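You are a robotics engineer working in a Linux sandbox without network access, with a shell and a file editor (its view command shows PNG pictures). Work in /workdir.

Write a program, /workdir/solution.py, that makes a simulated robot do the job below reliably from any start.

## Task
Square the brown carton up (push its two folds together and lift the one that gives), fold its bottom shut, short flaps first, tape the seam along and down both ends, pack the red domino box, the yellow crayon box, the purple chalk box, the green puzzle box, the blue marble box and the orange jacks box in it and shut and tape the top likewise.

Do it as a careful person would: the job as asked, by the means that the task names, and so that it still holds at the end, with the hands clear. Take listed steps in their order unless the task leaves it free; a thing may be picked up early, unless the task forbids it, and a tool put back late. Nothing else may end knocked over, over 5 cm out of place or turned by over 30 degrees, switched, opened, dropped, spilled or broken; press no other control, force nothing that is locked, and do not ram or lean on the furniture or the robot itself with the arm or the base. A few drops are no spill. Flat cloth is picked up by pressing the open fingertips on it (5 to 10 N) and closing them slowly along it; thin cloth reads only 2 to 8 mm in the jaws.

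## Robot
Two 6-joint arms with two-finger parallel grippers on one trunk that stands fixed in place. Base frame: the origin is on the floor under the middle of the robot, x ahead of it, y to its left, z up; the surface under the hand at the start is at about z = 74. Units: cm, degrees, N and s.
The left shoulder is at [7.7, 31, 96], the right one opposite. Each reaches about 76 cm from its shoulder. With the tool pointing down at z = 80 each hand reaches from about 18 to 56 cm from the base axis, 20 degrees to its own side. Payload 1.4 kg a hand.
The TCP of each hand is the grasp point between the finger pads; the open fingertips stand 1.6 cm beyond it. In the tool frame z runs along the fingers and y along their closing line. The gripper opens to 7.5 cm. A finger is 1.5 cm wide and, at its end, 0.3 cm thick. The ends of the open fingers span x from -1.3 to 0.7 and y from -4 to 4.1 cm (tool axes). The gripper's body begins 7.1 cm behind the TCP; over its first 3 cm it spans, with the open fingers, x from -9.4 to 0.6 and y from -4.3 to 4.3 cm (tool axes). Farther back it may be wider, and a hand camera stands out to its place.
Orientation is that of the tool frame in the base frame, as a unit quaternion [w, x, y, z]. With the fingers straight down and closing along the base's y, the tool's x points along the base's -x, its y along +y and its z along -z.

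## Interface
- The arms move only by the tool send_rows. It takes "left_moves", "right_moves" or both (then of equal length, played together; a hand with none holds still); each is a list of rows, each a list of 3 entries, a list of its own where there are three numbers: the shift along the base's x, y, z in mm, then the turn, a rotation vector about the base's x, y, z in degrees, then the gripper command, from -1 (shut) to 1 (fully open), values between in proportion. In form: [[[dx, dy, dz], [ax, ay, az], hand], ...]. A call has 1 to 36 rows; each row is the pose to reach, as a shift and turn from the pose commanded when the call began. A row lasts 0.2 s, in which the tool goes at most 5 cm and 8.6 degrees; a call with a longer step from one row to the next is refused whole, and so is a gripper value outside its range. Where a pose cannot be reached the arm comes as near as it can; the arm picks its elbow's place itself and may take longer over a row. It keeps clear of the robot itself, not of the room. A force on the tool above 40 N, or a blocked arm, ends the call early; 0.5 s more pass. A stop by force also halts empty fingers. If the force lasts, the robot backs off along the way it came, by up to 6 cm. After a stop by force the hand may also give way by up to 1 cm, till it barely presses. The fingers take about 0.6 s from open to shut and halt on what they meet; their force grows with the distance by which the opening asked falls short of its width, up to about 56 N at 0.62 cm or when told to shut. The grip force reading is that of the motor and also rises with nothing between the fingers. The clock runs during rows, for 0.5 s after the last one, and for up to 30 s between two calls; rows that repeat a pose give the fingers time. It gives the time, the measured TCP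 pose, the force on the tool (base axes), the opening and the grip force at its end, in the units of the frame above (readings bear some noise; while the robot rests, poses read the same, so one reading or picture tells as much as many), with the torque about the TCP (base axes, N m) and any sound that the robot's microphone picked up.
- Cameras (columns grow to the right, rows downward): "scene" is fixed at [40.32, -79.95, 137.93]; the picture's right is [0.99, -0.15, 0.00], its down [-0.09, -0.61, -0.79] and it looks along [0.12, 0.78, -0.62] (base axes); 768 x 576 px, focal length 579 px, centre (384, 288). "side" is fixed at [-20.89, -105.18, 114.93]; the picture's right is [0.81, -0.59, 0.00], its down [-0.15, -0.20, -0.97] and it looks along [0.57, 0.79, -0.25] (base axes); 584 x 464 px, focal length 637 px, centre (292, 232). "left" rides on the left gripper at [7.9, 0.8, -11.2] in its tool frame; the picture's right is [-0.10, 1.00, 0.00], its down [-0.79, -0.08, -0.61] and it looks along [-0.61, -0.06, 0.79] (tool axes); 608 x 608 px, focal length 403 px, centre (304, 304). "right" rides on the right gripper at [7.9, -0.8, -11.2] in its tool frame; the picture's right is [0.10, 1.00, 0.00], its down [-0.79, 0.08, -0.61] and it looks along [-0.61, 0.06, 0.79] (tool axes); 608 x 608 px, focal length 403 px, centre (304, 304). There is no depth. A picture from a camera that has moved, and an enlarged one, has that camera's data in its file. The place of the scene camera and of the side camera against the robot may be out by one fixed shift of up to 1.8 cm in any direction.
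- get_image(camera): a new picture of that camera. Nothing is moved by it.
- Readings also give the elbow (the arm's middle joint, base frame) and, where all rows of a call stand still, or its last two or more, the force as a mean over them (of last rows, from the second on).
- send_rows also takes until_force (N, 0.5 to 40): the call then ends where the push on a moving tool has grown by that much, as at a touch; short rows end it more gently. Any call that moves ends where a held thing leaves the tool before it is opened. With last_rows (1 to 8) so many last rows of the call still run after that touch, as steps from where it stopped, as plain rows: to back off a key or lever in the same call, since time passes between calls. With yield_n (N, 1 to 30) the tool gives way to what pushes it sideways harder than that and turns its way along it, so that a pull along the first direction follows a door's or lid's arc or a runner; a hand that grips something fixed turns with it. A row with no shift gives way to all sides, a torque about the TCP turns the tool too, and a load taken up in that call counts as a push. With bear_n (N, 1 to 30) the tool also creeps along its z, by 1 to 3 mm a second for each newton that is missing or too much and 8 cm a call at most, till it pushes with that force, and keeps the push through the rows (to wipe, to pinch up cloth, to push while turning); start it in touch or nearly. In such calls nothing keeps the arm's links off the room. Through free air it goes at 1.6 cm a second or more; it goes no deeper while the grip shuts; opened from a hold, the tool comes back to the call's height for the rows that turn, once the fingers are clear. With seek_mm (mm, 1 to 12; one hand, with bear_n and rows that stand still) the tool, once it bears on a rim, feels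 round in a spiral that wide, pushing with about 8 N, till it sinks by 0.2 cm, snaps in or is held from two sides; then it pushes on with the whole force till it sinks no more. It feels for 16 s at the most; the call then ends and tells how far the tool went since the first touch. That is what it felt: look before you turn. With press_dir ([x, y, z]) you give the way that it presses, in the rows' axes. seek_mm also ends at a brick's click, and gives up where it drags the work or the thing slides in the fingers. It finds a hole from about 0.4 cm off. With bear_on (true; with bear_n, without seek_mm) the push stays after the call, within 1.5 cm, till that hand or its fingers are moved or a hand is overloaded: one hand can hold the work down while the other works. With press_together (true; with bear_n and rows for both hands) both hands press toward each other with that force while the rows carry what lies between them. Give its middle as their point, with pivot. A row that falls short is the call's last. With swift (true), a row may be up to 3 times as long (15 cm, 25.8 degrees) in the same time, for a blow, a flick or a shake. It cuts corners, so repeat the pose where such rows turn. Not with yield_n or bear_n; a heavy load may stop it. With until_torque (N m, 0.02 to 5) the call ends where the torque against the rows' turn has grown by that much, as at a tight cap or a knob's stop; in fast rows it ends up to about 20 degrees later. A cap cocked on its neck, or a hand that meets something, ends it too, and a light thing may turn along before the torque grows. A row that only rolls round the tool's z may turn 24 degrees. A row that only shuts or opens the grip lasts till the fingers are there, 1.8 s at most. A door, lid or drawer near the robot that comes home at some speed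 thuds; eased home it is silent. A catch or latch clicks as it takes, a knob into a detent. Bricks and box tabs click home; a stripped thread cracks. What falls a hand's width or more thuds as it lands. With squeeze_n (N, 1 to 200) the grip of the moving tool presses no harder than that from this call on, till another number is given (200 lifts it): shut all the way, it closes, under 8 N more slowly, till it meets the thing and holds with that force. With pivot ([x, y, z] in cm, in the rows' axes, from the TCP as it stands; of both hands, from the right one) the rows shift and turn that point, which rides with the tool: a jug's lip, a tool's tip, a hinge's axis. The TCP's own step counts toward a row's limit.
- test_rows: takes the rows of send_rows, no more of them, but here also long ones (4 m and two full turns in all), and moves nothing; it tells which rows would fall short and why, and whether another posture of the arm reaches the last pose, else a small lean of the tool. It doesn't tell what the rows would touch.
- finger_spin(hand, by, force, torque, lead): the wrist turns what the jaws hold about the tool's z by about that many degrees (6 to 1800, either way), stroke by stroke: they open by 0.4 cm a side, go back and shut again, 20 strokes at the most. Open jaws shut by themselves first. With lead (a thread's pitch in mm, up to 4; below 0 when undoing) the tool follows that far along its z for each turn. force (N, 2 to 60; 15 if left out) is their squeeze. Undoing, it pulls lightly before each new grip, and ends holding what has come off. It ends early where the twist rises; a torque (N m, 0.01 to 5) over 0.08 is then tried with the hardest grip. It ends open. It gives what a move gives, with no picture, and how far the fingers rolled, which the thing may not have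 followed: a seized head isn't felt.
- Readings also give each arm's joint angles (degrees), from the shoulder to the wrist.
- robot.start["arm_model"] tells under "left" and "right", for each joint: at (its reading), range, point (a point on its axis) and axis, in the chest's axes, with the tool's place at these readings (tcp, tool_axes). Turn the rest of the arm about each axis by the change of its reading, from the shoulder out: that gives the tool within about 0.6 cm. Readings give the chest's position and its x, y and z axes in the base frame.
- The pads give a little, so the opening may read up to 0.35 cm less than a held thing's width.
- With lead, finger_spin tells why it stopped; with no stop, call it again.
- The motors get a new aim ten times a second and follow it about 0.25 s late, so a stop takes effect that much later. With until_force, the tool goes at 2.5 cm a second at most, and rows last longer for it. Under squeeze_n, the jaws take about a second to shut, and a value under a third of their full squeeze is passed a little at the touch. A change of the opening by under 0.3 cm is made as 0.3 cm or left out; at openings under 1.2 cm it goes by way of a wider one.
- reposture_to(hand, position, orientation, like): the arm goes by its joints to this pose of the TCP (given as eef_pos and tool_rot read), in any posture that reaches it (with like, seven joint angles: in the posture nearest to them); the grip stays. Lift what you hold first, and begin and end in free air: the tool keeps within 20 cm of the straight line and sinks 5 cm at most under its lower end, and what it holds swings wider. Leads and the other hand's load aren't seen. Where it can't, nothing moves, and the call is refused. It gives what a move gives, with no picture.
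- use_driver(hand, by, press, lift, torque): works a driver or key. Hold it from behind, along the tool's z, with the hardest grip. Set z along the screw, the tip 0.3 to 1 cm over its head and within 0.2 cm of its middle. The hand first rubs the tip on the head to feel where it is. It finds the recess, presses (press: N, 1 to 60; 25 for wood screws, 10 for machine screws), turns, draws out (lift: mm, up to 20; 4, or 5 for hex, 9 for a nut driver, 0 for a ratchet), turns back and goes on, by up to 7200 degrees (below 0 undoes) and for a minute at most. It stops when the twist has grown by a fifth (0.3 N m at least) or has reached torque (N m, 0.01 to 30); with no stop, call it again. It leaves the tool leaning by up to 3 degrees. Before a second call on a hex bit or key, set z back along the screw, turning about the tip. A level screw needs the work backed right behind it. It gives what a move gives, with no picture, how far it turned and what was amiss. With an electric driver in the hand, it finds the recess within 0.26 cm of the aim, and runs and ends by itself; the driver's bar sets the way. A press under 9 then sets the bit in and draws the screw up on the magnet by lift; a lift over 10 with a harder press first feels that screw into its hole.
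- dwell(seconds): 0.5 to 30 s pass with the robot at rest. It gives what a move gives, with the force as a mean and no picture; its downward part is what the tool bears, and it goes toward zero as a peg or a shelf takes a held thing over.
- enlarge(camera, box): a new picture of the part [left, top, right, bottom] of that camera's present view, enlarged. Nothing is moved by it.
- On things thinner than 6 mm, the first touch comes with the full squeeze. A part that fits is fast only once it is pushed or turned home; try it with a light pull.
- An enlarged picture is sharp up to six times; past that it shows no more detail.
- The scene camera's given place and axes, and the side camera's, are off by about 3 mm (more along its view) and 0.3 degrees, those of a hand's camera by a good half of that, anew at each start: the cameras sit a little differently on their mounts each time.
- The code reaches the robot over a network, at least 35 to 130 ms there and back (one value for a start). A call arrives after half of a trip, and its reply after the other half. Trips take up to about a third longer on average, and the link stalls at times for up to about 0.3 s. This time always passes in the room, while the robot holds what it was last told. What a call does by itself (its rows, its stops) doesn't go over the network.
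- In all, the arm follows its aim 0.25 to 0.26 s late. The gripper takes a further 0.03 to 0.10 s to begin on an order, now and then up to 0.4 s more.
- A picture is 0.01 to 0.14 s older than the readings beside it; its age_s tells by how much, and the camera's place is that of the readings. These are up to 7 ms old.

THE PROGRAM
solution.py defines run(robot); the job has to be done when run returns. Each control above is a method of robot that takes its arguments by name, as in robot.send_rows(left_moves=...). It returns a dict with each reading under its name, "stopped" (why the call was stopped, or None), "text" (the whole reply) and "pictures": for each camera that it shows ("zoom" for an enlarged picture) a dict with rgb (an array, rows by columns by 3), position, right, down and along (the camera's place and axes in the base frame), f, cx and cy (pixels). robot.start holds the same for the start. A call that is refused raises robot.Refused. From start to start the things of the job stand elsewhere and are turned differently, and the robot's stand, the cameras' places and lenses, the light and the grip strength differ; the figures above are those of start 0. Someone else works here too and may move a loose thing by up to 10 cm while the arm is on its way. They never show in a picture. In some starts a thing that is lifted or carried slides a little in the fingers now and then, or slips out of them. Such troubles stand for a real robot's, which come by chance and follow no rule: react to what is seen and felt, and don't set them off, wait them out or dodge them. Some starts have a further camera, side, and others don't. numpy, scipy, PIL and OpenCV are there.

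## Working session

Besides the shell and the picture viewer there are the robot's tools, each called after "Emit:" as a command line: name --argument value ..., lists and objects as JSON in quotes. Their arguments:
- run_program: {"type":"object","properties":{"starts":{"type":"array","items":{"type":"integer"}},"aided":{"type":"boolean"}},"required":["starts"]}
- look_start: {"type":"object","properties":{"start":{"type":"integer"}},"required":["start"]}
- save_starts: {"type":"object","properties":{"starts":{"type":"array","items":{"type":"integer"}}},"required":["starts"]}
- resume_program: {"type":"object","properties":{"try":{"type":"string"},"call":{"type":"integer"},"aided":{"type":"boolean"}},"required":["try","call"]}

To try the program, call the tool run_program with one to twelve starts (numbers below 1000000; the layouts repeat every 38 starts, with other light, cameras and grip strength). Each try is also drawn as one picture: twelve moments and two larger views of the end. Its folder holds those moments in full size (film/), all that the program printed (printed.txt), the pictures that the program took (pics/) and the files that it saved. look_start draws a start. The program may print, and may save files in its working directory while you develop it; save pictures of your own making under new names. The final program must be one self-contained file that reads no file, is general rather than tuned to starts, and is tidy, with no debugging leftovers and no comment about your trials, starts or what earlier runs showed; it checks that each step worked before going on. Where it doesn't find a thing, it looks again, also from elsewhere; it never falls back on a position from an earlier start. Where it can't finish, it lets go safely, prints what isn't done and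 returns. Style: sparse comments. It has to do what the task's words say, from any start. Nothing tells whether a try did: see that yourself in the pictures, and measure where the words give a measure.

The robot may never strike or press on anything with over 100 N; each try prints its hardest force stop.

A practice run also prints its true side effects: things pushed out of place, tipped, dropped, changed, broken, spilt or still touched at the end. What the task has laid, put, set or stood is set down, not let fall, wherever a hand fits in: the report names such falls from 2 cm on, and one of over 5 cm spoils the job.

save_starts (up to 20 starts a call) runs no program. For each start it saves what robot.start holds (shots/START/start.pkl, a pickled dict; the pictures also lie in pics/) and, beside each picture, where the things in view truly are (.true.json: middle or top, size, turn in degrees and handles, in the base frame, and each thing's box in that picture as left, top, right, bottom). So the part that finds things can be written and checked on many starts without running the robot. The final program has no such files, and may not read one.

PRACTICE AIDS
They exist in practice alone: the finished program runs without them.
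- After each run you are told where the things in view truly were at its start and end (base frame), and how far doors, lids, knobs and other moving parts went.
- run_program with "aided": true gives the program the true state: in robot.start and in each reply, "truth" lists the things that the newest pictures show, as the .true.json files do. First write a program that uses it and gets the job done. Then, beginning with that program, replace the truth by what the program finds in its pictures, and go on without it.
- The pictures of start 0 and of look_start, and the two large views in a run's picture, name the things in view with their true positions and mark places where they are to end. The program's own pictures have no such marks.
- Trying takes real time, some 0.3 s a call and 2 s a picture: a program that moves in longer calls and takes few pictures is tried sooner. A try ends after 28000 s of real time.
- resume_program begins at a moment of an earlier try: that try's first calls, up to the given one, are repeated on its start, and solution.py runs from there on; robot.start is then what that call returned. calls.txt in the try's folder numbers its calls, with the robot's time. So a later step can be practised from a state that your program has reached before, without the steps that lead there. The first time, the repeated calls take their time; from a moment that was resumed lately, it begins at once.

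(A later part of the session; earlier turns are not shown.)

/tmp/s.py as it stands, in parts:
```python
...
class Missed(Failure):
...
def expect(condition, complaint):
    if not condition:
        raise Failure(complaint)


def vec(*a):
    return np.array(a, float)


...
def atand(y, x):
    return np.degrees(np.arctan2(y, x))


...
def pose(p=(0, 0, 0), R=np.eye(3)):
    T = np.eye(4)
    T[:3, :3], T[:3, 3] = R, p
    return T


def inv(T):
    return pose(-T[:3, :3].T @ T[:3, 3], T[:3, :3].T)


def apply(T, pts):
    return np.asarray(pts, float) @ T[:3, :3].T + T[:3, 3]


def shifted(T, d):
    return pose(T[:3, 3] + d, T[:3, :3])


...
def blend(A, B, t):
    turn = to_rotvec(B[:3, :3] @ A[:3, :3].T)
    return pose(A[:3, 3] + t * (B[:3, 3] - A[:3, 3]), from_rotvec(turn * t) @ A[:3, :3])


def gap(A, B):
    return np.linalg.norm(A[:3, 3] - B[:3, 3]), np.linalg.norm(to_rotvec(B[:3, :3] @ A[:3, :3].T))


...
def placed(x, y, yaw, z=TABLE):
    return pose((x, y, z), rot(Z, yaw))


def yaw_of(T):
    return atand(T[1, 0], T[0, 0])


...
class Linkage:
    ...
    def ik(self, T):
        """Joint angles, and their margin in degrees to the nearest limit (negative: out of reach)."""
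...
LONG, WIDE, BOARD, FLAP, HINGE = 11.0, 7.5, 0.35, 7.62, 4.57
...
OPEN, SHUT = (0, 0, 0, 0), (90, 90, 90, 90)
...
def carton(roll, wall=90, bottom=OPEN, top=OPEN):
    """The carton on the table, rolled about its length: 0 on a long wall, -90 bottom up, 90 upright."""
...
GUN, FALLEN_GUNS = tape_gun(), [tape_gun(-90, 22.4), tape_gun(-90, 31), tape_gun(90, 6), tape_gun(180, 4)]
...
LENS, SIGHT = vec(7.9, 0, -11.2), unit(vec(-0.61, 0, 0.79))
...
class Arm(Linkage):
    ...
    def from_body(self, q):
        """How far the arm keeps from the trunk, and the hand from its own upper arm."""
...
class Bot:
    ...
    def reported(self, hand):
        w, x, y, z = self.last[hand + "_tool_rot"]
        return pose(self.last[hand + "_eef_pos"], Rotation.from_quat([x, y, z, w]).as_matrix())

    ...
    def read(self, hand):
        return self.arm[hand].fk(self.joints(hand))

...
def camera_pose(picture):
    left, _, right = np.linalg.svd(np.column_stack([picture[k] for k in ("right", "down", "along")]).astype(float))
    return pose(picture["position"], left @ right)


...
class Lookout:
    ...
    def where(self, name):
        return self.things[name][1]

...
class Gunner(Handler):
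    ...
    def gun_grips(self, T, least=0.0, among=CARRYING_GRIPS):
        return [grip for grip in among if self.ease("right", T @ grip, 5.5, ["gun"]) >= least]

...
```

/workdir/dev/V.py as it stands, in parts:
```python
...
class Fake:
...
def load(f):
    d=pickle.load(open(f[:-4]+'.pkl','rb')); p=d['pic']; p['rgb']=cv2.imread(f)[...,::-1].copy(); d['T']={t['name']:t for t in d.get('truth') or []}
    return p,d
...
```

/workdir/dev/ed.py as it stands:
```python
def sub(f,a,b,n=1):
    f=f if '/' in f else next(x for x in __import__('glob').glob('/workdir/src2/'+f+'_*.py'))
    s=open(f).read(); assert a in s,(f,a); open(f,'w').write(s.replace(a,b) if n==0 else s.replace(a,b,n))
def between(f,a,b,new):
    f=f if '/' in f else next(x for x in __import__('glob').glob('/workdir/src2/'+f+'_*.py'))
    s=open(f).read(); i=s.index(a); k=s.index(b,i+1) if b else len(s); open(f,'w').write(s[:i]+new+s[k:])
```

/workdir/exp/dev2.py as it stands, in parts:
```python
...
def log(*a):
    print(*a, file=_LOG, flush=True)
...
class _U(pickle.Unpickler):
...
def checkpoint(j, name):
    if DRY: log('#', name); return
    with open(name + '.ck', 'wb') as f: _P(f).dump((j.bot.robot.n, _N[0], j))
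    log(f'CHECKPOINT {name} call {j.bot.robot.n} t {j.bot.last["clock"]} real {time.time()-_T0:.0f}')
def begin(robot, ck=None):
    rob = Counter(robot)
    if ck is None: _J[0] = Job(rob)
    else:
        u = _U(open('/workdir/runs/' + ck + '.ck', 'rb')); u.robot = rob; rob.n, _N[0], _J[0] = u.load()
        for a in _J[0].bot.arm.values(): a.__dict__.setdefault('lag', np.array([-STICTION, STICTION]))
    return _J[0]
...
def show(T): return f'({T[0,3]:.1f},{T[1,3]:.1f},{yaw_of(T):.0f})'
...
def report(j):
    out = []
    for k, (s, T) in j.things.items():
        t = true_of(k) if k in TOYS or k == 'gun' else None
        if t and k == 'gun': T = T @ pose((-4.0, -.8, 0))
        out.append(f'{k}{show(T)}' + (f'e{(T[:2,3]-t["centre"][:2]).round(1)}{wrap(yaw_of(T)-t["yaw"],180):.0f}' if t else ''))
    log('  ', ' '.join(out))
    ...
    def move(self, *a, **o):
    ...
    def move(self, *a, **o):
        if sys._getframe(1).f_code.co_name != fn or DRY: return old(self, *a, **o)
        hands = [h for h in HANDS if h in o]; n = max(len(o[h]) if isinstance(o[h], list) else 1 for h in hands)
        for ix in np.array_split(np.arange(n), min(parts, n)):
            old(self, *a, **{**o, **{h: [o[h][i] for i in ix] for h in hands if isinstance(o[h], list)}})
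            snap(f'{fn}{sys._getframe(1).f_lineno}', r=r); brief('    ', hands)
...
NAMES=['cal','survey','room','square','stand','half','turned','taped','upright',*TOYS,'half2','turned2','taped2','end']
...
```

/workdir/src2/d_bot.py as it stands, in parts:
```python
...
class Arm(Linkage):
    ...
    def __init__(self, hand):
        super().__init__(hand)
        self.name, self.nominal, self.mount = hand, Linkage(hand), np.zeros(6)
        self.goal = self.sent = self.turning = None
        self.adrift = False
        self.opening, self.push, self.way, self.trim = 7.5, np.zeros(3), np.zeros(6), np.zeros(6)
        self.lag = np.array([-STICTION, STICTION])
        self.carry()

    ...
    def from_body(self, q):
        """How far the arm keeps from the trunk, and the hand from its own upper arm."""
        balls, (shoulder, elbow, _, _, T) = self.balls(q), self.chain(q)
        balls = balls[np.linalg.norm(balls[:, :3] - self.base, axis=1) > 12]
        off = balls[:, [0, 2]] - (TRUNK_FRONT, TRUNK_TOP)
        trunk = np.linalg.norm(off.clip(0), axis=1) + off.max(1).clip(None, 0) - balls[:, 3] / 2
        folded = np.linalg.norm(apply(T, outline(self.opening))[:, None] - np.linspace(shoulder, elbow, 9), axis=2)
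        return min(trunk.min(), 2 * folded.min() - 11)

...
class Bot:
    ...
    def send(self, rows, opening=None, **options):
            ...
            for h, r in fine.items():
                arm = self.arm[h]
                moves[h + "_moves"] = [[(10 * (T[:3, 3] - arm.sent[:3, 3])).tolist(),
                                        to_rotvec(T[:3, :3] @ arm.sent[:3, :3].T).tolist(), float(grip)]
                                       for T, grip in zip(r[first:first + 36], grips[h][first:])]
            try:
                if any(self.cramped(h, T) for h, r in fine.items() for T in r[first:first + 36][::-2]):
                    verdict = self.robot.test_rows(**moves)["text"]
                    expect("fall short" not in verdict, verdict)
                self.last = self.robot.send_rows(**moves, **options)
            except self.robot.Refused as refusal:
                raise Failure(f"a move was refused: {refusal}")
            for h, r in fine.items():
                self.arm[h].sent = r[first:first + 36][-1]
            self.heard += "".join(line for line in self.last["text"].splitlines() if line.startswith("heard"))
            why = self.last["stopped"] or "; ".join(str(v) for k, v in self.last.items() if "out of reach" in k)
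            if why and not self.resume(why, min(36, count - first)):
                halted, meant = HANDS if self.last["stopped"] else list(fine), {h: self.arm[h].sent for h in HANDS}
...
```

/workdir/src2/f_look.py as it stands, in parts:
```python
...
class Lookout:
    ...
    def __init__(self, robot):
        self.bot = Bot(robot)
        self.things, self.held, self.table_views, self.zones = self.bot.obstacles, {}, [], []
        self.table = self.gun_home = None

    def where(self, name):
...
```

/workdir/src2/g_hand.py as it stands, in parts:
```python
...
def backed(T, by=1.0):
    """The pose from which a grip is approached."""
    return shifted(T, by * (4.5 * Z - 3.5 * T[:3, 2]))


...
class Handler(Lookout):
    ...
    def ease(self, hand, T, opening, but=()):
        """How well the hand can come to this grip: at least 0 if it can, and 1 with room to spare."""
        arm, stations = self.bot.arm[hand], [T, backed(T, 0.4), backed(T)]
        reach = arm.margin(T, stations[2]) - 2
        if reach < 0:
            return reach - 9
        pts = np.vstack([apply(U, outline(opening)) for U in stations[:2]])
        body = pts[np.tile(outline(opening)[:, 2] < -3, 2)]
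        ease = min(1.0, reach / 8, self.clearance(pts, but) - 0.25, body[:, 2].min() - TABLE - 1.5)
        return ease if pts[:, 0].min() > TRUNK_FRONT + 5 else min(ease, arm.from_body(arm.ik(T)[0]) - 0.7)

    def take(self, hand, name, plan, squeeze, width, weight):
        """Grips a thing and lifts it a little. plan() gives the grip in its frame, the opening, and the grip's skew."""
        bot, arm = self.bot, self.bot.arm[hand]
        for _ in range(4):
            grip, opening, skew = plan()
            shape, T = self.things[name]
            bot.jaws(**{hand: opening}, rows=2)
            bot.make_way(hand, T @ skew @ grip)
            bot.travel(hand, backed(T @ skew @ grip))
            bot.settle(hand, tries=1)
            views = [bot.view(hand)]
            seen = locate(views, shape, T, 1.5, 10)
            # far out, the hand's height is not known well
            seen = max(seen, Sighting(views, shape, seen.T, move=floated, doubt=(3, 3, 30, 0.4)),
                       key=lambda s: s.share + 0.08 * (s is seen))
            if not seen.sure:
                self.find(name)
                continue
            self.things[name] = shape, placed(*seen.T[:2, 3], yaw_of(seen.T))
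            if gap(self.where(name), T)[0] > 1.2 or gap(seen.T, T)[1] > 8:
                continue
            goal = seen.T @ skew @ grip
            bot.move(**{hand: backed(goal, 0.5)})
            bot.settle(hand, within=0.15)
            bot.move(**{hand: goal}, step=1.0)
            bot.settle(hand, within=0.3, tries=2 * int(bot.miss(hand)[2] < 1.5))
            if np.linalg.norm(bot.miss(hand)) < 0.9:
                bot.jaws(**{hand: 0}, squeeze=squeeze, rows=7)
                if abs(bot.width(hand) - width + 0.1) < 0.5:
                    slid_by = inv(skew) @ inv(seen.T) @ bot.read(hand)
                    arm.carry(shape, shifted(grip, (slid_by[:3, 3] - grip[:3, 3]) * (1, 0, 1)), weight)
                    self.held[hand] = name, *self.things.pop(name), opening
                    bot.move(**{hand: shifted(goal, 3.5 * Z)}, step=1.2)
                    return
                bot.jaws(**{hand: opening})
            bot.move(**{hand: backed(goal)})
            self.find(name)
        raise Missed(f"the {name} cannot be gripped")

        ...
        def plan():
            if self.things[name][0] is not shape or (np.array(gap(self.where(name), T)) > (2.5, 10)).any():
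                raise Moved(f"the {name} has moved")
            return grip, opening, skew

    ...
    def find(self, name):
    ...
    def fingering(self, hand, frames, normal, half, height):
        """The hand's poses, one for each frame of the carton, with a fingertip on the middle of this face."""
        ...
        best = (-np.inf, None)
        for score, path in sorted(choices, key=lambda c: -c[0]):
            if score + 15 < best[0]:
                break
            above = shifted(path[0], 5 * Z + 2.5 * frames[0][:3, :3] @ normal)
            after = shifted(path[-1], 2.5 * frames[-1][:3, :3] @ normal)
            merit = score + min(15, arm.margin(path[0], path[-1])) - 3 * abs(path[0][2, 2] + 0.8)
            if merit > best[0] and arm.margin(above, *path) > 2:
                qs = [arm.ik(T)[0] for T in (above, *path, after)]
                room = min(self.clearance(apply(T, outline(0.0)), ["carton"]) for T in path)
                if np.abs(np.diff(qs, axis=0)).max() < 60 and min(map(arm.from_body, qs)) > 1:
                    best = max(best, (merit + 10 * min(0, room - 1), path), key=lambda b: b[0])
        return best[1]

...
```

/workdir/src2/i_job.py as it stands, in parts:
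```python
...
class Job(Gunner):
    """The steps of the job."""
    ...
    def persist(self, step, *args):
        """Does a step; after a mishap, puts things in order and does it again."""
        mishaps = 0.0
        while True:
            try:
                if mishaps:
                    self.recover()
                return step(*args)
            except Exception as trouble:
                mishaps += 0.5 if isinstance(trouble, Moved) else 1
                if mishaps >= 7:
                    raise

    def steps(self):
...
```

View /workdir/pics/m.png

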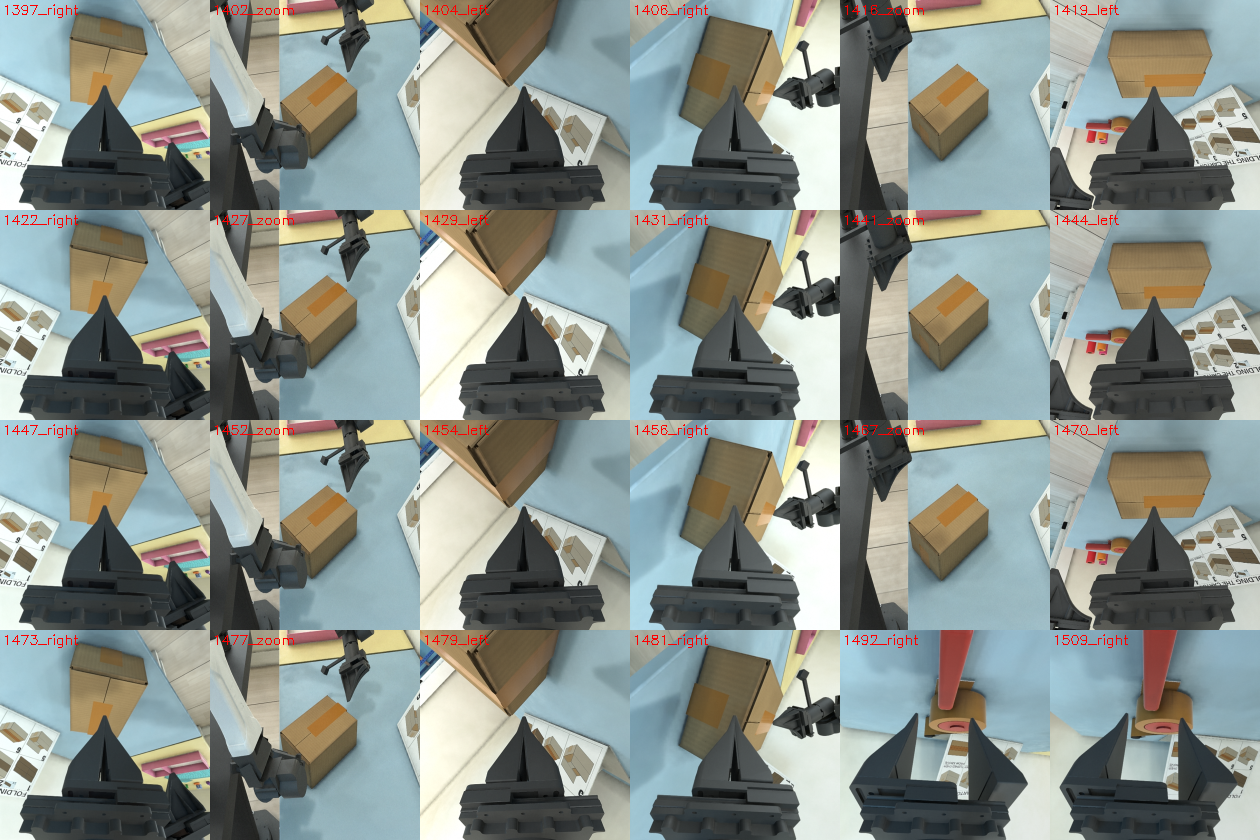

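```bash
cd /workdir && cp -r src2 dev/src2_151 && cat > /tmp/e.py <<'E'
exec(open('/workdir/dev/ed.py').read())
sub('d',"""        self.adrift = False
        self.opening,""","""        self.adrift, self.shy = False, 0.0
        self.opening,""")
sub('d',"return min(trunk.min(), 2 * folded.min() - 11)","return min(trunk.min(), 2 * folded.min() - 11) - self.shy")
sub('d',"""                    expect("fall short" not in verdict, verdict)
""","""                    for h in re.findall(r"(left|right) hand would fall short.*?body", verdict):
                        self.arm[h].shy = min(self.arm[h].shy + 1, 3)
                    expect("fall short" not in verdict, verdict)
""")
sub('i',"""        mishaps = 0.0
        while True:""","""        mishaps, self.missed = 0.0, []
        for arm in self.bot.arm.values():
            arm.shy = 0.0
        while True:""")
sub('f',"""        self.table = self.gun_home = None
""","""        self.table, self.gun_home, self.missed = None, None, []
""")
sub('g',"""        if reach < 0:
            return reach - 9
""","""        if reach < 0 or any(gap(T, U)[0] < 5.5 and gap(T, U)[1] < 9 for U in self.missed):
            return min(reach, 0) - 9
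""")
sub('g',"""        bot, arm = self.bot, self.bot.arm[hand]
        for _ in range(4):
            grip, opening, skew = plan()""","""        bot, arm, confirmed = self.bot, self.bot.arm[hand], False
        for _ in range(4):
            grip, opening, skew = plan()""")
between('g',"""            if not seen.sure:
                self.find(name)
                continue
""","""            bot.move(**{hand: backed(goal, 0.5)})""","""            if not (seen.sure or confirmed):
                # from so close too little of it may show, though it lies where it was seen from afar
                self.find(name)
                confirmed = gap(self.where(name), T)[0] < 1.5 and gap(self.where(name), T)[1] < 8
                continue
            at = seen.T if seen.sure else T
            self.things[name] = shape, placed(*at[:2, 3], yaw_of(at))
            if gap(self.where(name), T)[0] > 1.2 or gap(at, T)[1] > 8:
                continue
            goal = at @ skew @ grip
""")
sub('g',"slid_by = inv(skew) @ inv(seen.T) @ bot.read(hand)","slid_by = inv(skew) @ inv(at) @ bot.read(hand)")
sub('g',"""        raise Missed(f"the {name} cannot be gripped")""","""        self.missed.append(T @ skew @ grip)
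        raise Missed(f"the {name} cannot be gripped")""")
E
python /tmp/e.py; sed -n '/def take/,/raise Missed/p' src2/g_hand.py; cat dev/ed.py; cat mk.sh; cat exp/pp.py; cat exp/dev2.py | head -120; ls shots | tr '\n' ' '
```

```text
    def take(self, hand, name, plan, squeeze, width, weight):
        """Grips a thing and lifts it a little. plan() gives the grip in its frame, the opening, and the grip's skew."""
        bot, arm, confirmed = self.bot, self.bot.arm[hand], False
        for _ in range(4):
            grip, opening, skew = plan()
            shape, T = self.things[name]
            bot.jaws(**{hand: opening}, rows=2)
            bot.make_way(hand, T @ skew @ grip)
            bot.travel(hand, backed(T @ skew @ grip))
            bot.settle(hand, tries=1)
            views = [bot.view(hand)]
            seen = locate(views, shape, T, 1.5, 10)
            # far out, the hand's height is not known well
            seen = max(seen, Sighting(views, shape, seen.T, move=floated, doubt=(3, 3, 30, 0.4)),
                       key=lambda s: s.share + 0.08 * (s is seen))
            if not (seen.sure or confirmed):
                # from so close too little of it may show, though it lies where it was seen from afar
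                self.find(name)
                confirmed = gap(self.where(name), T)[0] < 1.5 and gap(self.where(name), T)[1] < 8
                continue
            at = seen.T if seen.sure else T
            self.things[name] = shape, placed(*at[:2, 3], yaw_of(at))
            if gap(self.where(name), T)[0] > 1.2 or gap(at, T)[1] > 8:
                continue
            goal = at @ skew @ grip
            bot.move(**{hand: backed(goal, 0.5)})
            bot.settle(hand, within=0.15)
            bot.move(**{hand: goal}, step=1.0)
            bot.settle(hand, within=0.3, tries=2 * int(bot.miss(hand)[2] < 1.5))
            if np.linalg.norm(bot.miss(hand)) < 0.9:
                bot.jaws(**{hand: 0}, squeeze=squeeze, rows=7)
                if abs(bot.width(hand) - width + 0.1) < 0.5:
                    slid_by = inv(skew) @ inv(at) @ bot.read(hand)
                    arm.carry(shape, shifted(grip, (slid_by[:3, 3] - grip[:3, 3]) * (1, 0, 1)), weight)
                    self.held[hand] = name, *self.things.pop(name), opening
                    bot.move(**{hand: shifted(goal, 3.5 * Z)}, step=1.2)
                    return
                bot.jaws(**{hand: opening})
            bot.move(**{hand: backed(goal)})
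            self.find(name)
        self.missed.append(T @ skew @ grip)
        raise Missed(f"the {name} cannot be gripped")
def sub(f,a,b,n=1):
    f=f if '/' in f else next(x for x in __import__('glob').glob('/workdir/src2/'+f+'_*.py'))
    s=open(f).read(); assert a in s,(f,a); open(f,'w').write(s.replace(a,b) if n==0 else s.replace(a,b,n))
def between(f,a,b,new):
    f=f if '/' in f else next(x for x in __import__('glob').glob('/workdir/src2/'+f+'_*.py'))
    s=open(f).read(); i=s.index(a); k=s.index(b,i+1) if b else len(s); open(f,'w').write(s[:i]+new+s[k:])
#!/bin/bash
# usage: mk.sh exp/file.py  -> solution.py = src2/*.py + dev2 + file
cd /workdir; cat src2/*.py exp/dev2.py "$@" > solution.py; python3 -m py_compile solution.py && echo built
def main(robot):
    j=upgrade(begin(robot,'149_start104/yellow')); resync(j,775)
    j.things['carton']=UPRIGHT,j.where('carton')
    j.things['purple']=toy_sides('purple')[1],placed(38.6,-2.2,30)
    go_on(j,'yellow','orange')

# ---- development helpers
import json, pickle, time, os, traceback
np.set_printoptions(precision=2, suppress=True, linewidth=200)
_LOG = open('log.txt', 'a'); _TR = open('trace.txt', 'a'); _JL = open('joints.pk', 'ab'); DRY = False; _J = [None]; _N = [0]; _T = {}; _T0 = time.time()
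def log(*a):
    print(*a, file=_LOG, flush=True)
def origin(skip=()):
    skip=(*skip,'creep')
    fs = [f for f in traceback.extract_stack() if f.filename.endswith('solution.py') and not f.name.startswith(('_', '<', 'origin')) and f.name not in skip]
    return '>'.join(f'{f.name}:{f.lineno}' for f in fs[-2:])
class Counter:
    def __init__(self, robot, n=0):
        self._r, self.n, self.start, self.Refused = robot, n, robot.start, robot.Refused
    def __getattr__(self, name):
        f = getattr(self._r, name)
        def g(**k):
            self.n += 1; r = f(**k)
            if not DRY and name in ('send_rows', 'dwell') and _J[0]:
                b = _J[0].bot; old, b.last = b.last, r
                pickle.dump((self.n, name, k, {h: (a.nominal.ik(a.sent)[0], b.joints(h), a.way.copy(), a.trim.copy(), a.push.copy(), a.weight, r[h+"_contact_force"], r["stopped"]) for h, a in b.arm.items()}), _JL); _JL.flush(); b.last = old
            if r.get('truth') and r.get('pictures'): _T.update({t['name']: dict(t, n=self.n) for t in r['truth']})
            return r
        return g
class _P(pickle.Pickler):
    def persistent_id(self, o):
        if isinstance(o, type) and globals().get(o.__name__) is o and o.__module__ == Bot.__module__: return o.__name__
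        if isinstance(o, Counter): return 'robot'
class _U(pickle.Unpickler):
    def persistent_load(self, k): return self.robot if k == 'robot' else globals()[k]
def checkpoint(j, name):
    if DRY: log('#', name); return
    with open(name + '.ck', 'wb') as f: _P(f).dump((j.bot.robot.n, _N[0], j))
    log(f'CHECKPOINT {name} call {j.bot.robot.n} t {j.bot.last["clock"]} real {time.time()-_T0:.0f}')
def begin(robot, ck=None):
    rob = Counter(robot)
    if ck is None: _J[0] = Job(rob)
    else:
        u = _U(open('/workdir/runs/' + ck + '.ck', 'rb')); u.robot = rob; rob.n, _N[0], _J[0] = u.load()
        for a in _J[0].bot.arm.values(): a.__dict__.setdefault('lag', np.array([-STICTION, STICTION]))
    return _J[0]
def fresh(): return {k: t for k, t in _T.items() if t['n'] >= _J[0].bot.robot.n - 3}
def flaps(T): return {''.join(w[0] for w in k.split()[2:]): t['now'] for k, t in T.items() if k.startswith('brown carton') and 'now' in t}
def cshort(T=None):
    T = fresh() if T is None else T; f = flaps(T); c = T.get('brown carton'); w = f.get('lw', f.get('rw', 180 - f['bw'] if 'bw' in f else None))
    return (f"{c['centre']} yaw {c['yaw']} tilt {c['tilt']}" if c else '-') + f' wall {w} ' + ' '.join(f'{k}={v:.0f}' for k, v in sorted(f.items()) if k.endswith('f') and abs(v) > 2)
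def keep(v, tag):
    _N[0] += 1; name = f's{_N[0]:03d}_{tag}_{v.camera}'; cv2.imwrite(name + '.png', v.raw[..., ::-1]); j = _J[0]
    with open(name + '.pk', 'wb') as f: _P(f).dump(dict(T=v.T, f=v.f, c=v.centre, free=np.packbits(v.free > .5), gains=j.bot.gains.get(v.camera), things={k: t for k, t in j.things.items()}, truth=fresh(), camera=v.camera))
_view = Bot.view
def _viewed(self, camera, around=None, radius=0.0, picture=None):
    picture = picture or self.picture(camera, around, radius); v = _view(self, camera, picture=picture); v.raw = picture['rgb']
    if not DRY: keep(v, origin(('view', 'glance', 'sweep', 'snap')).split('>')[-1].split(':')[0])
    return v
Bot.view = _viewed
def snap(tag='', cam='side', around=None, r=24):
    j = _J[0]; b = j.bot
    if DRY: return
    if cam == 'side' and not hasattr(b, 'side'):
        try: b.side = b.robot.get_image(camera='side')['pictures']['side']
        except Exception: b.side = None
    if cam == 'side' and b.side is None: cam = 'scene'
    around = j.where('carton')[:3, 3] + 11 * Z if around is None else np.asarray(around, float)
    if cam == 'side':
        old, b.scene = b.scene, b.side; whole = View(b.side, camera_pose(b.side)); b.scene = old
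        H, W = whole.free.shape; s = whole.f * r / np.linalg.norm(around - whole.T[:3, 3]); uv = whole.project(around)
        p = b.robot.enlarge(camera='side', box=[int(c) for c in (max(0, uv[0] - s * 4 / 3), max(0, uv[1] - s), min(W, uv[0] + s * 4 / 3), min(H, uv[1] + s))])['pictures']['zoom']
    else: p = b.picture(cam, around, r)
    _N[0] += 1; cv2.imwrite(f's{_N[0]:03d}_{tag}_snap.png', p['rgb'][..., ::-1]); log('  TRUE', tag, cshort())
def brief(tag, hands=HANDS):
    b = _J[0].bot; log(f"  {tag} " + ' | '.join(f"{h[0]} {b.tip(h).round(1)} e{b.miss(h).round(1)} w{b.width(h)}" for h in hands))
def show(T): return f'({T[0,3]:.1f},{T[1,3]:.1f},{yaw_of(T):.0f})'
_send = Bot.send
def _sent(self, rows, opening=None, **o):
    why = _send(self, rows, opening, **o)
    if not DRY:
        print(self.robot.n, origin(('play', 'move', 'press')), *[f"{h[0]} {self.tip(h).round(1)} e{self.miss(h).round(1)} r{gap(self.read(h), self.goal(h))[1]:.0f} w{self.width(h)}" + (f" p{self.arm[h].push.round(0)}" if np.any(self.arm[h].push) else '') for h in HANDS if h in rows or np.any(self.arm[h].push)], *[l for l in self.last['text'].splitlines() if l.startswith('heard')], file=_TR, flush=True)
    if why: log('  !! STOP', origin(('play', 'move', 'press', 'settle', 'travel')), why[:130])
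    return why
Bot.send = _sent
_play = Bot.play
def _played(self, poses, push=None, **o):
    for h, path in poses.items():
        ms = [self.arm[h].ik(T) for T in path]; i = int(np.argmin([m[1] for m in ms]))
        if ms[i][1] < -1: log('  !! REACH', origin(('play', 'move', 'press', 'settle')), h, path[i][:3, 3], ms[i][0].round(0), round(ms[i][1], 1))
    return _play(self, poses, push, **o)
Bot.play = _played
_see = Lookout.see_carton
def _seen(self, shapes=None, guess=None, *a, **k):
    g = self.where('carton') if guess is None else guess; views = _see(self, shapes, guess, *a, **k); sh, T = self.things['carton']
    if not DRY:
        s = Sighting(views, sh, T, (.2,)); log(f'  see {origin(("see_carton",))} {show(g)}->{show(T)} r{sh.roll} w{sh.wall} n{s.count} sh{s.share:.2f} sc{s.score:.2f} v{len(views)} |', cshort())
    return views
Lookout.see_carton = _seen
_adjust = adjust
def adjust(bot, fits, T):
    U, m = _adjust(bot, fits, T); log('  cal', ''.join(v.camera[0] for v, _ in fits), m.round(0).astype(int), show(U), bot.arm['left'].offset.round(1), bot.arm['right'].offset.round(1)); return U, m
def true_of(name):
    return next((t for k, t in _T.items() if k.startswith(name if name != 'gun' else 'red tape gun') and (name == 'gun' or k.endswith('box'))), None)
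def report(j):
    out = []
    for k, (s, T) in j.things.items():
        t = true_of(k) if k in TOYS or k == 'gun' else None
        if t and k == 'gun': T = T @ pose((-4.0, -.8, 0))
        out.append(f'{k}{show(T)}' + (f'e{(T[:2,3]-t["centre"][:2]).round(1)}{wrap(yaw_of(T)-t["yaw"],180):.0f}' if t else ''))
    log('  ', ' '.join(out))
_Failure_init = Failure.__init__
def _failing(self, *a):
    _Failure_init(self, *a); log('  !! FAIL', origin(('expect', 'play', 'move', 'press', 'settle')), str(a[0])[:100] if a else '')
Failure.__init__ = _failing
_run = run
def run(robot):
    try: main(robot)
    except Exception as e:
        log('ABORT', repr(e)[:200], [(f.name, f.lineno) for f in traceback.extract_tb(e.__traceback__)][1:])
        if not DRY and 'carton' in _J[0].things: snap('abort', r=30)
def watch(fn, every=1, split=0, r=24):
    """after each move made by the function fn: log the truth and keep a picture"""
    old = Bot.move; k = [0]
    def move(self, *a, **o):
0 1 10 11 12 13 14 15 16 17 18 19 2 20 21 22 23 24 25 26 27 28 29 3 30 31 32 33 34 35 36 37 4 5 6 7 8 9 
```

```bash
cd /workdir && sed -n 120,200p exp/dev2.py | cut -c1-220; cat > /tmp/t.py <<'E'
exec(open('/workdir/dev/V.py').read())
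j=Job(Fake(pickle.load(open('/workdir/shots/37/start.pkl','rb'))))
sh=carton(90,90,SHUT,SHUT); j.things['carton']=sh,placed(43.6,-13.3,36)
T=j.where('carton'); arm=j.bot.arm['right']
for shy in (0,1,2,3):
    arm.shy=shy
    for normal,step in ((X,54),(Y,10)):
        goal=placed(43.3,-13,36+step); half=(vec(LONG,WIDE,0)+BOARD)@np.abs(normal)
        count=1+int(np.ceil(max(gap(T,goal)[1]/23,1))); frames=[blend(T,goal,t) for t in np.linspace(0,1,count)]
        p=j.fingering('right',frames,-normal,half,sh.middle-.7)
        if p is None: print(shy,normal,None); continue
        n=frames[0][:3,:3]@-normal
        print(shy,normal,apply(shifted(p[0],2.5*n+5*Z),LENS),[round(arm.from_body(arm.ik(U)[0])+shy,1) for U in (shifted(p[0],2.5*n+5*Z),shifted(p[0],1.5*n),*p)])
arm.shy=0; j.things['carton']=carton(-90,90,SHUT,OPEN),placed(43.3,-13,-90)
def desc(G): return f'{G[0,3]:.0f}/{atand(G[0,2],-G[2,2]):.0f}/{"+" if G[0,0]>0 else "-"}'
for name,(x,y,a) in dict(g117=(52.5,-43.7,120),g110=(48.7,-63.2,23)).items():
    T=placed(x,y,a)@pose((4,.8,0)); j.things['gun']=GUN,T
    print(name,[(desc(G),round(j.ease('right',T@G,5.5,['gun']),1)) for G in j.gun_grips(T)])
E
python /tmp/t.py; grep -h -o '"name": "red tape gun"[^}]*' shots/34/pics/*.true.json shots/3/pics/*.true.json | cut -c1-160
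```

```text
    def move(self, *a, **o):
        hands = [h for h in HANDS if h in o]; line = sys._getframe(1).f_lineno
        if sys._getframe(1).f_code.co_name != fn: return old(self, *a, **o)
        parts = [o]
        if split and all(isinstance(o[h], list) for h in hands): parts = [{**o, **{h: o[h][i] for h in hands}} for i in range(len(o[hands[0]]))]
        elif split and not any(isinstance(o[h], list) for h in hands) and any(np.any(self.arm[h].push) for h in hands):
            n = max(1, int(max(gap(self.goal(h), o[h])[0] for h in hands) / split)); parts = [{**o, **{h: blend(self.goal(h), o[h], (i + 1) / n) for h in hands}} for i in range(n)]
        for p in parts:
            old(self, *a, **p)
            if not DRY and any(np.any(self.arm[h].push) for h in HANDS):
                k[0] += 1
                if k[0] % every == 0: snap(f'{fn}{line}', r=r); brief('    ')
    Bot.move = move
import sys
def watch2(fn, r=26, parts=3):
    """after each move made by fn (lists of waypoints in a few parts): log the truth and keep a picture"""
    old = Bot.move
    def move(self, *a, **o):
        if sys._getframe(1).f_code.co_name != fn or DRY: return old(self, *a, **o)
        hands = [h for h in HANDS if h in o]; n = max(len(o[h]) if isinstance(o[h], list) else 1 for h in hands)
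        for ix in np.array_split(np.arange(n), min(parts, n)):
            old(self, *a, **{**o, **{h: [o[h][i] for i in ix] for h in hands if isinstance(o[h], list)}})
            snap(f'{fn}{sys._getframe(1).f_lineno}', r=r); brief('    ', hands)
    Bot.move = move

_tape_seen = Gunner.tape_seen
def _tseen(self, B, view):
    r = [6, 22] if DRY else _tape_seen(self, B, view); log('  tape', np.round(r, 1), 'rips', self.bot.heard.count('rip'), 'snap' in self.bot.heard); return r
Gunner.tape_seen = _tseen
_held = Gunner.see_gun_held
def _hseen(self):
    if DRY: return
    a = self.bot.arm['right']; g = a.grip; _held(self); G = self.bot.read('right') @ inv(a.grip); t = true_of('gun')
    log('  held', difference(g, a.grip).round(1), 'mid', apply(G, (-4, -.8, 2.9)).round(1), 'tilt %.0f' % np.degrees(np.arccos(G[2, 2])), t and (t['centre'], t['tilt']))
Gunner.see_gun_held = _hseen
def toys(j, n):
    t = true_of(n)
    if t: log('  TOY', n, apply(inv(j.where('carton')), t['centre']).round(1), round(wrap(t['yaw'] - yaw_of(j.where('carton')), 180)), t['tilt'])
def upgrade(j):
    j.bot.table=j.table
    if hasattr(j,'spot'): j.__dict__.setdefault('landing', j.spot + (0, 0.8 * (j.spot[0] - 43)))
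    sh=j.things['carton'][0]; sh.__dict__.setdefault('limp', sh.roll<=0 and sh.roll>-180 and max(sh.flaps)<45)
    return j
_up=upgrade
def upgrade(j):
    _up(j); sh,T=j.things.get('gun',(None,None))
    if sh is not None: j.things['gun']=next((s for s in FALLEN_GUNS if s.roll==getattr(sh,'roll',0)),GUN),T
    return j
def resync(j, n):
    """for a resume from a call between checkpoints"""
    b=j.bot; b.last=b.robot.start; b.robot.n=n
    for h,a in b.arm.items(): a.sent,a.goal,a.push,a.trim,a.opening,a.adrift,a.turning=b.reported(h),b.read(h),0*Z,np.zeros(6),b.width(h),True,b.joints(h)
def go_on(j,frm,to):
    steps=dict(zip(NAMES,j.steps()))
    for name in NAMES[NAMES.index(frm)+1:NAMES.index(to)+1]:
        j.persist(steps[name][1])
        if name in ('survey','room','end'): report(j)
        if name in TOYS: toys(j,name)
        checkpoint(j,name)
    if to=='end': j.leave(); log('DONE')
NAMES=['cal','survey','room','square','stand','half','turned','taped','upright',*TOYS,'half2','turned2','taped2','end']
_srch=Lookout.search
def _search(self,name,*a,**k):
    _srch(self,name,*a,**k); t=true_of(name); log('  found',name,getattr(self.things[name][0],'roll',''),show(self.where(name)),t and (t['centre'],t['yaw'],t['tilt']))
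Lookout.search=_search
_persist=Job.persist
def _persisting(self,step,*a):
    def loud(f):
        def g(*a):
            try: return f(*a)
            except Failure: raise
            except Exception as e:
                log('  !! FAIL CRASH',repr(e)[:150],[(f.name,f.lineno) for f in traceback.extract_tb(e.__traceback__)][-4:]); raise
        return g
    self.recover=loud(lambda:Job.recover(self))
    try: return _persist(self,loud(step),*a)
    finally: del self.recover
Job.persist=_persisting
_resume=Bot.resume
def _resumed(self,why,rows):
    m={h:self.miss(h).round(1) for h in HANDS}; ok=_resume(self,why,rows)
0 [1. 0. 0.] [ 21.77 -22.25  93.85] [np.float64(5.5), np.float64(4.1), np.float64(5.3), np.float64(7.8), np.float64(11.4), np.float64(14.3)]
0 [0. 1. 0.] [ 54.7  -25.9   96.76] [np.float64(13.1), np.float64(12.5), np.float64(12.8), np.float64(11.4)]
1 [1. 0. 0.] [ 21.77 -22.25  93.85] [np.float64(5.5), np.float64(4.1), np.float64(5.3), np.float64(7.8), np.float64(11.4), np.float64(14.3)]
1 [0. 1. 0.] [ 54.7  -25.9   96.76] [np.float64(13.1), np.float64(12.5), np.float64(12.8), np.float64(11.4)]
2 [1. 0. 0.] [ 21.77 -22.25  93.85] [np.float64(5.5), np.float64(4.1), np.float64(5.3), np.float64(7.8), np.float64(11.4), np.float64(14.3)]
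2 [0. 1. 0.] [ 54.7  -25.9   96.76] [np.float64(13.1), np.float64(12.5), np.float64(12.8), np.float64(11.4)]
3 [1. 0. 0.] [ 21.77 -22.25  93.85] [np.float64(5.5), np.float64(4.1), np.float64(5.3), np.float64(7.8), np.float64(11.4), np.float64(14.3)]
3 [0. 1. 0.] [ 54.7  -25.9   96.76] [np.float64(13.1), np.float64(12.5), np.float64(12.8), np.float64(11.4)]
g117 [('-9/-30/+', 1.0), ('-11/-30/+', 1.0), ('-14/-30/+', 1.0)]
g110 [('-10/28/-', np.float64(0.6)), ('-12/28/-', np.float64(0.9)), ('-14/28/-', 1.0), ('-10/40/-', 1.0), ('-12/40/-', 1.0), ('-14/40/-', 1.0), ('-10/50/-', np.float64(0.7)), ('-12/50/-', np.float64(0.7)), ('-15/50/-', np.float64(0.7)), ('-9/15/+', np.float64(0.9)), ('-11/15/+', 1.0), ('-13/15/+', 1.0), ('-16/15/+', 1.0), ('-9/28/+', 1.0), ('-11/28/+', 1.0), ('-14/28/+', 1.0), ('-10/40/+', np.float64(0.2)), ('-12/40/+', np.float64(0.2)), ('-14/40/+', np.float64(0.2)), ('-12/0/+', np.float64(0.0)), ('-15/0/+', np.float64(0.5)), ('-16/15/-', np.float64(0.4)), ('-17/28/-', 1.0), ('-17/40/-', 1.0), ('-16/28/+', 1.0), ('-17/40/+', np.float64(0.2))]
```

```bash
cd /workdir && cat > /tmp/t.py <<'E'
exec(open('/workdir/dev/V.py').read())
j=Job(Fake(pickle.load(open('/workdir/shots/37/start.pkl','rb'))))
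sh=carton(90,90,SHUT,SHUT); arm=j.bot.arm['right']
for f in ('1431','1481'):
    c=json.load(open(f'/workdir/runs/151_start113/pics/{f}_right.json')); st=j.bot.robot.start
    M=inv(j.bot.reported('right'))@camera_pose(st['pictures']['right']); U=camera_pose(c)@inv(M)
    print(U[:3,3],U[:3,2],U[:3,0],arm.ik(U))
    for dz in (0,2.5,5): print(dz,arm.from_body(arm.ik(shifted(U,-dz*Z))[0]))
for x,yaw,step in product((42.6,43.6),(34,36,38),(None,40,26)):
    j.things['carton']=sh,placed(x,-13.3,yaw); T=j.where('carton'); out=[]
    for shy in (0,1,2,3):
        arm.shy=shy; normal=X
        goal=placed(43.3,-13,90 if step is None else yaw+step); half=(vec(LONG,WIDE,0)+BOARD)@np.abs(normal)
        count=1+int(np.ceil(max(gap(T,goal)[1]/23,1))); frames=[blend(T,goal,t) for t in np.linspace(0,1,count)]
        p=j.fingering('right',frames,-normal,half,sh.middle-.7)
        if p is None: out.append(None); continue
        n=frames[0][:3,:3]@-normal
        out.append(f'{apply(shifted(p[0],2.5*n+5*Z),LENS).round()} {min(arm.from_body(arm.ik(U)[0])+shy for U in (shifted(p[0],2.5*n+5*Z),*p)):.1f}/{arm.from_body(arm.ik(shifted(p[0],1.5*n))[0])+shy:.1f}')
    print(x,yaw,step,*out,sep=' | ')
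E
python /tmp/t.py; python - <<'E'
import glob,json
for s in (34,3):
    for f in glob.glob(f'/workdir/shots/{s}/pics/*.true.json'):
        d=json.load(open(f)); d=d if isinstance(d,list) else d.get('things',d)
        print(s,[(t['centre'],t['yaw']) for t in d if 'gun' in t['name']])
E
```

```text
[ 30.54 -23.53  83.95] [ 0.43  0.74 -0.51] [-0.89  0.46 -0.07] (array([-20.38,  13.24, 150.17,   1.18,  32.1 ,  13.02]), np.float64(16.831825865387174))
0 1.4256296442396204
2.5 -0.046735396764087556
5 -0.046735396764087556
[ 30.58 -23.48  84.02] [ 0.43  0.74 -0.51] [-0.88  0.46 -0.07] (array([-20.28,  12.89, 150.49,   0.54,  32.22,  13.89]), np.float64(16.506340311563264))
0 1.5055149859629797
2.5 -0.03352075718269565
5 -0.0335207571826992
42.6 | 34 | None | [ 18. -28.  89.] 1.4/0.3 | [ 26. -20.  97.] 4.5/5.3 | [ 26. -20.  97.] 4.5/5.3 | [ 26. -20.  97.] 4.5/5.3
42.6 | 34 | 40 | [ 24. -23.  96.] 4.5/5.4 | [ 24. -23.  96.] 4.5/5.4 | [ 24. -23.  96.] 4.5/5.4 | [ 24. -23.  96.] 4.5/5.4
42.6 | 34 | 26 | [ 24. -23.  96.] 4.5/5.4 | [ 24. -23.  96.] 4.5/5.4 | [ 24. -23.  96.] 4.5/5.4 | [ 24. -23.  96.] 4.5/5.4
42.6 | 36 | None | [ 21. -22.  94.] 4.3/3.2 | [ 21. -22.  94.] 4.3/3.2 | [ 21. -22.  94.] 4.3/3.2 | [ 21. -22.  94.] 4.3/3.2
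42.6 | 36 | 40 | [ 24. -24.  96.] 5.0/5.9 | [ 24. -24.  96.] 5.0/5.9 | [ 24. -24.  96.] 5.0/5.9 | [ 24. -24.  96.] 5.0/5.9
42.6 | 36 | 26 | [ 24. -24.  96.] 5.0/5.9 | [ 24. -24.  96.] 5.0/5.9 | [ 24. -24.  96.] 5.0/5.9 | [ 24. -24.  96.] 5.0/5.9
42.6 | 38 | None | [ 21. -23.  94.] 4.6/3.5 | [ 21. -23.  94.] 4.6/3.5 | [ 21. -23.  94.] 4.6/3.5 | [ 21. -23.  94.] 4.6/3.5
42.6 | 38 | 40 | [ 19. -27.  91.] 2.6/1.4 | [ 19. -27.  91.] 2.6/1.4 | [ 24. -25.  96.] 5.6/6.4 | [ 24. -25.  96.] 5.6/6.4
42.6 | 38 | 26 | [ 24. -25.  96.] 5.6/6.4 | [ 24. -25.  96.] 5.6/6.4 | [ 24. -25.  96.] 5.6/6.4 | [ 24. -25.  96.] 5.6/6.4
43.6 | 34 | None | [ 19. -23.  92.] 2.8/1.5 | [ 19. -23.  92.] 2.8/1.5 | [ 21. -22.  94.] 5.0/3.9 | [ 21. -22.  94.] 5.0/3.9
43.6 | 34 | 40 | [ 25. -23.  96.] 5.5/6.4 | [ 25. -23.  96.] 5.5/6.4 | [ 25. -23.  96.] 5.5/6.4 | [ 25. -23.  96.] 5.5/6.4
43.6 | 34 | 26 | [ 25. -23.  96.] 5.5/6.4 | [ 25. -23.  96.] 5.5/6.4 | [ 25. -23.  96.] 5.5/6.4 | [ 25. -23.  96.] 5.5/6.4
43.6 | 36 | None | [ 22. -22.  94.] 5.3/4.1 | [ 22. -22.  94.] 5.3/4.1 | [ 22. -22.  94.] 5.3/4.1 | [ 22. -22.  94.] 5.3/4.1
43.6 | 36 | 40 | [ 25. -24.  96.] 6.0/6.9 | [ 25. -24.  96.] 6.0/6.9 | [ 25. -24.  96.] 6.0/6.9 | [ 25. -24.  96.] 6.0/6.9
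43.6 | 36 | 26 | [ 25. -24.  96.] 6.0/6.9 | [ 25. -24.  96.] 6.0/6.9 | [ 25. -24.  96.] 6.0/6.9 | [ 25. -24.  96.] 6.0/6.9
43.6 | 38 | None | [ 22. -23.  94.] 5.5/4.4 | [ 22. -23.  94.] 5.5/4.4 | [ 22. -23.  94.] 5.5/4.4 | [ 22. -23.  94.] 5.5/4.4
43.6 | 38 | 40 | [ 22. -22.  94.] 5.5/4.4 | [ 22. -22.  94.] 5.5/4.4 | [ 22. -22.  94.] 5.5/4.4 | [ 22. -22.  94.] 5.5/4.4
43.6 | 38 | 26 | [ 22. -23.  94.] 5.5/4.4 | [ 22. -23.  94.] 5.5/4.4 | [ 22. -23.  94.] 5.5/4.4 | [ 22. -23.  94.] 5.5/4.4
34 []
34 []
34 []
34 []
3 []
3 []
3 []
3 []
```

```bash
cd /workdir && cat > /tmp/e.py <<'E'
exec(open('/workdir/dev/ed.py').read())
sub('g',"qs = [arm.ik(T)[0] for T in (above, *path, after)]","qs = [arm.ik(T)[0] for T in (above, shifted(above, -5 * Z), *path, after)]")
E
python /tmp/e.py && python /tmp/t.py | sed -n '9,26p' | cut -c1-60
cat > exp/gg.py <<'E'
def main(robot):
    j=begin(robot)
    for name,(what,step) in zip(NAMES[:2],j.steps()):
        j.persist(step); checkpoint(j,name)
    report(j); log('home',show(j.gun_home@pose((-4,-.8,0))))
    if abs(j.where('red')[0,3]-33.1)<3:
        j.zones=[]
        home,j.gun_home=j.gun_home,placed(48.7,-63.2,23)@pose((4,.8,0))
        j.persist(j.move_gun,[j.gun_home]); report(j); j.gun_home=home
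        log('off',gap(*(T @ pose((-4, -1, 0)) for T in (j.where("gun"), j.gun_home))))
        j.persist(j.return_gun); report(j); log('DONE')
_loc=locate
def locate(views,shape,*a):
    s=_loc(views,shape,*a)
    if shape is GUN and sys._getframe(1).f_code.co_name=='take': log('  close',show(s.T),s.count,round(s.share,2),round(s.score,2),round(s.doubt,2),s.fair,s.sure)
    return s
E
./mk.sh exp/gg.py
```

```text
42.6 | 34 | None | [ 26. -20.  97.] 4.5/5.3 | [ 26. -20.  97
42.6 | 34 | 40 | [ 24. -23.  96.] 4.5/5.4 | [ 24. -23.  96.]
42.6 | 34 | 26 | [ 24. -23.  96.] 4.5/5.4 | [ 24. -23.  96.]
42.6 | 36 | None | [ 21. -22.  94.] 4.3/3.2 | [ 21. -22.  94
42.6 | 36 | 40 | [ 24. -24.  96.] 5.0/5.9 | [ 24. -24.  96.]
42.6 | 36 | 26 | [ 24. -24.  96.] 5.0/5.9 | [ 24. -24.  96.]
42.6 | 38 | None | [ 21. -23.  94.] 4.6/3.5 | [ 21. -23.  94
42.6 | 38 | 40 | [ 24. -25.  96.] 5.6/6.4 | [ 24. -25.  96.]
42.6 | 38 | 26 | [ 24. -25.  96.] 5.6/6.4 | [ 24. -25.  96.]
43.6 | 34 | None | [ 21. -22.  94.] 5.0/3.9 | [ 21. -22.  94
43.6 | 34 | 40 | [ 25. -23.  96.] 5.5/6.4 | [ 25. -23.  96.]
43.6 | 34 | 26 | [ 25. -23.  96.] 5.5/6.4 | [ 25. -23.  96.]
43.6 | 36 | None | [ 22. -22.  94.] 5.3/4.1 | [ 22. -22.  94
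43.6 | 36 | 40 | [ 25. -24.  96.] 6.0/6.9 | [ 25. -24.  96.]
43.6 | 36 | 26 | [ 25. -24.  96.] 6.0/6.9 | [ 25. -24.  96.]
43.6 | 38 | None | [ 22. -23.  94.] 5.5/4.4 | [ 22. -23.  94
43.6 | 38 | 40 | [ 22. -22.  94.] 5.5/4.4 | [ 22. -22.  94.]
43.6 | 38 | 26 | [ 22. -23.  94.] 5.5/4.4 | [ 22. -23.  94.]
built
```

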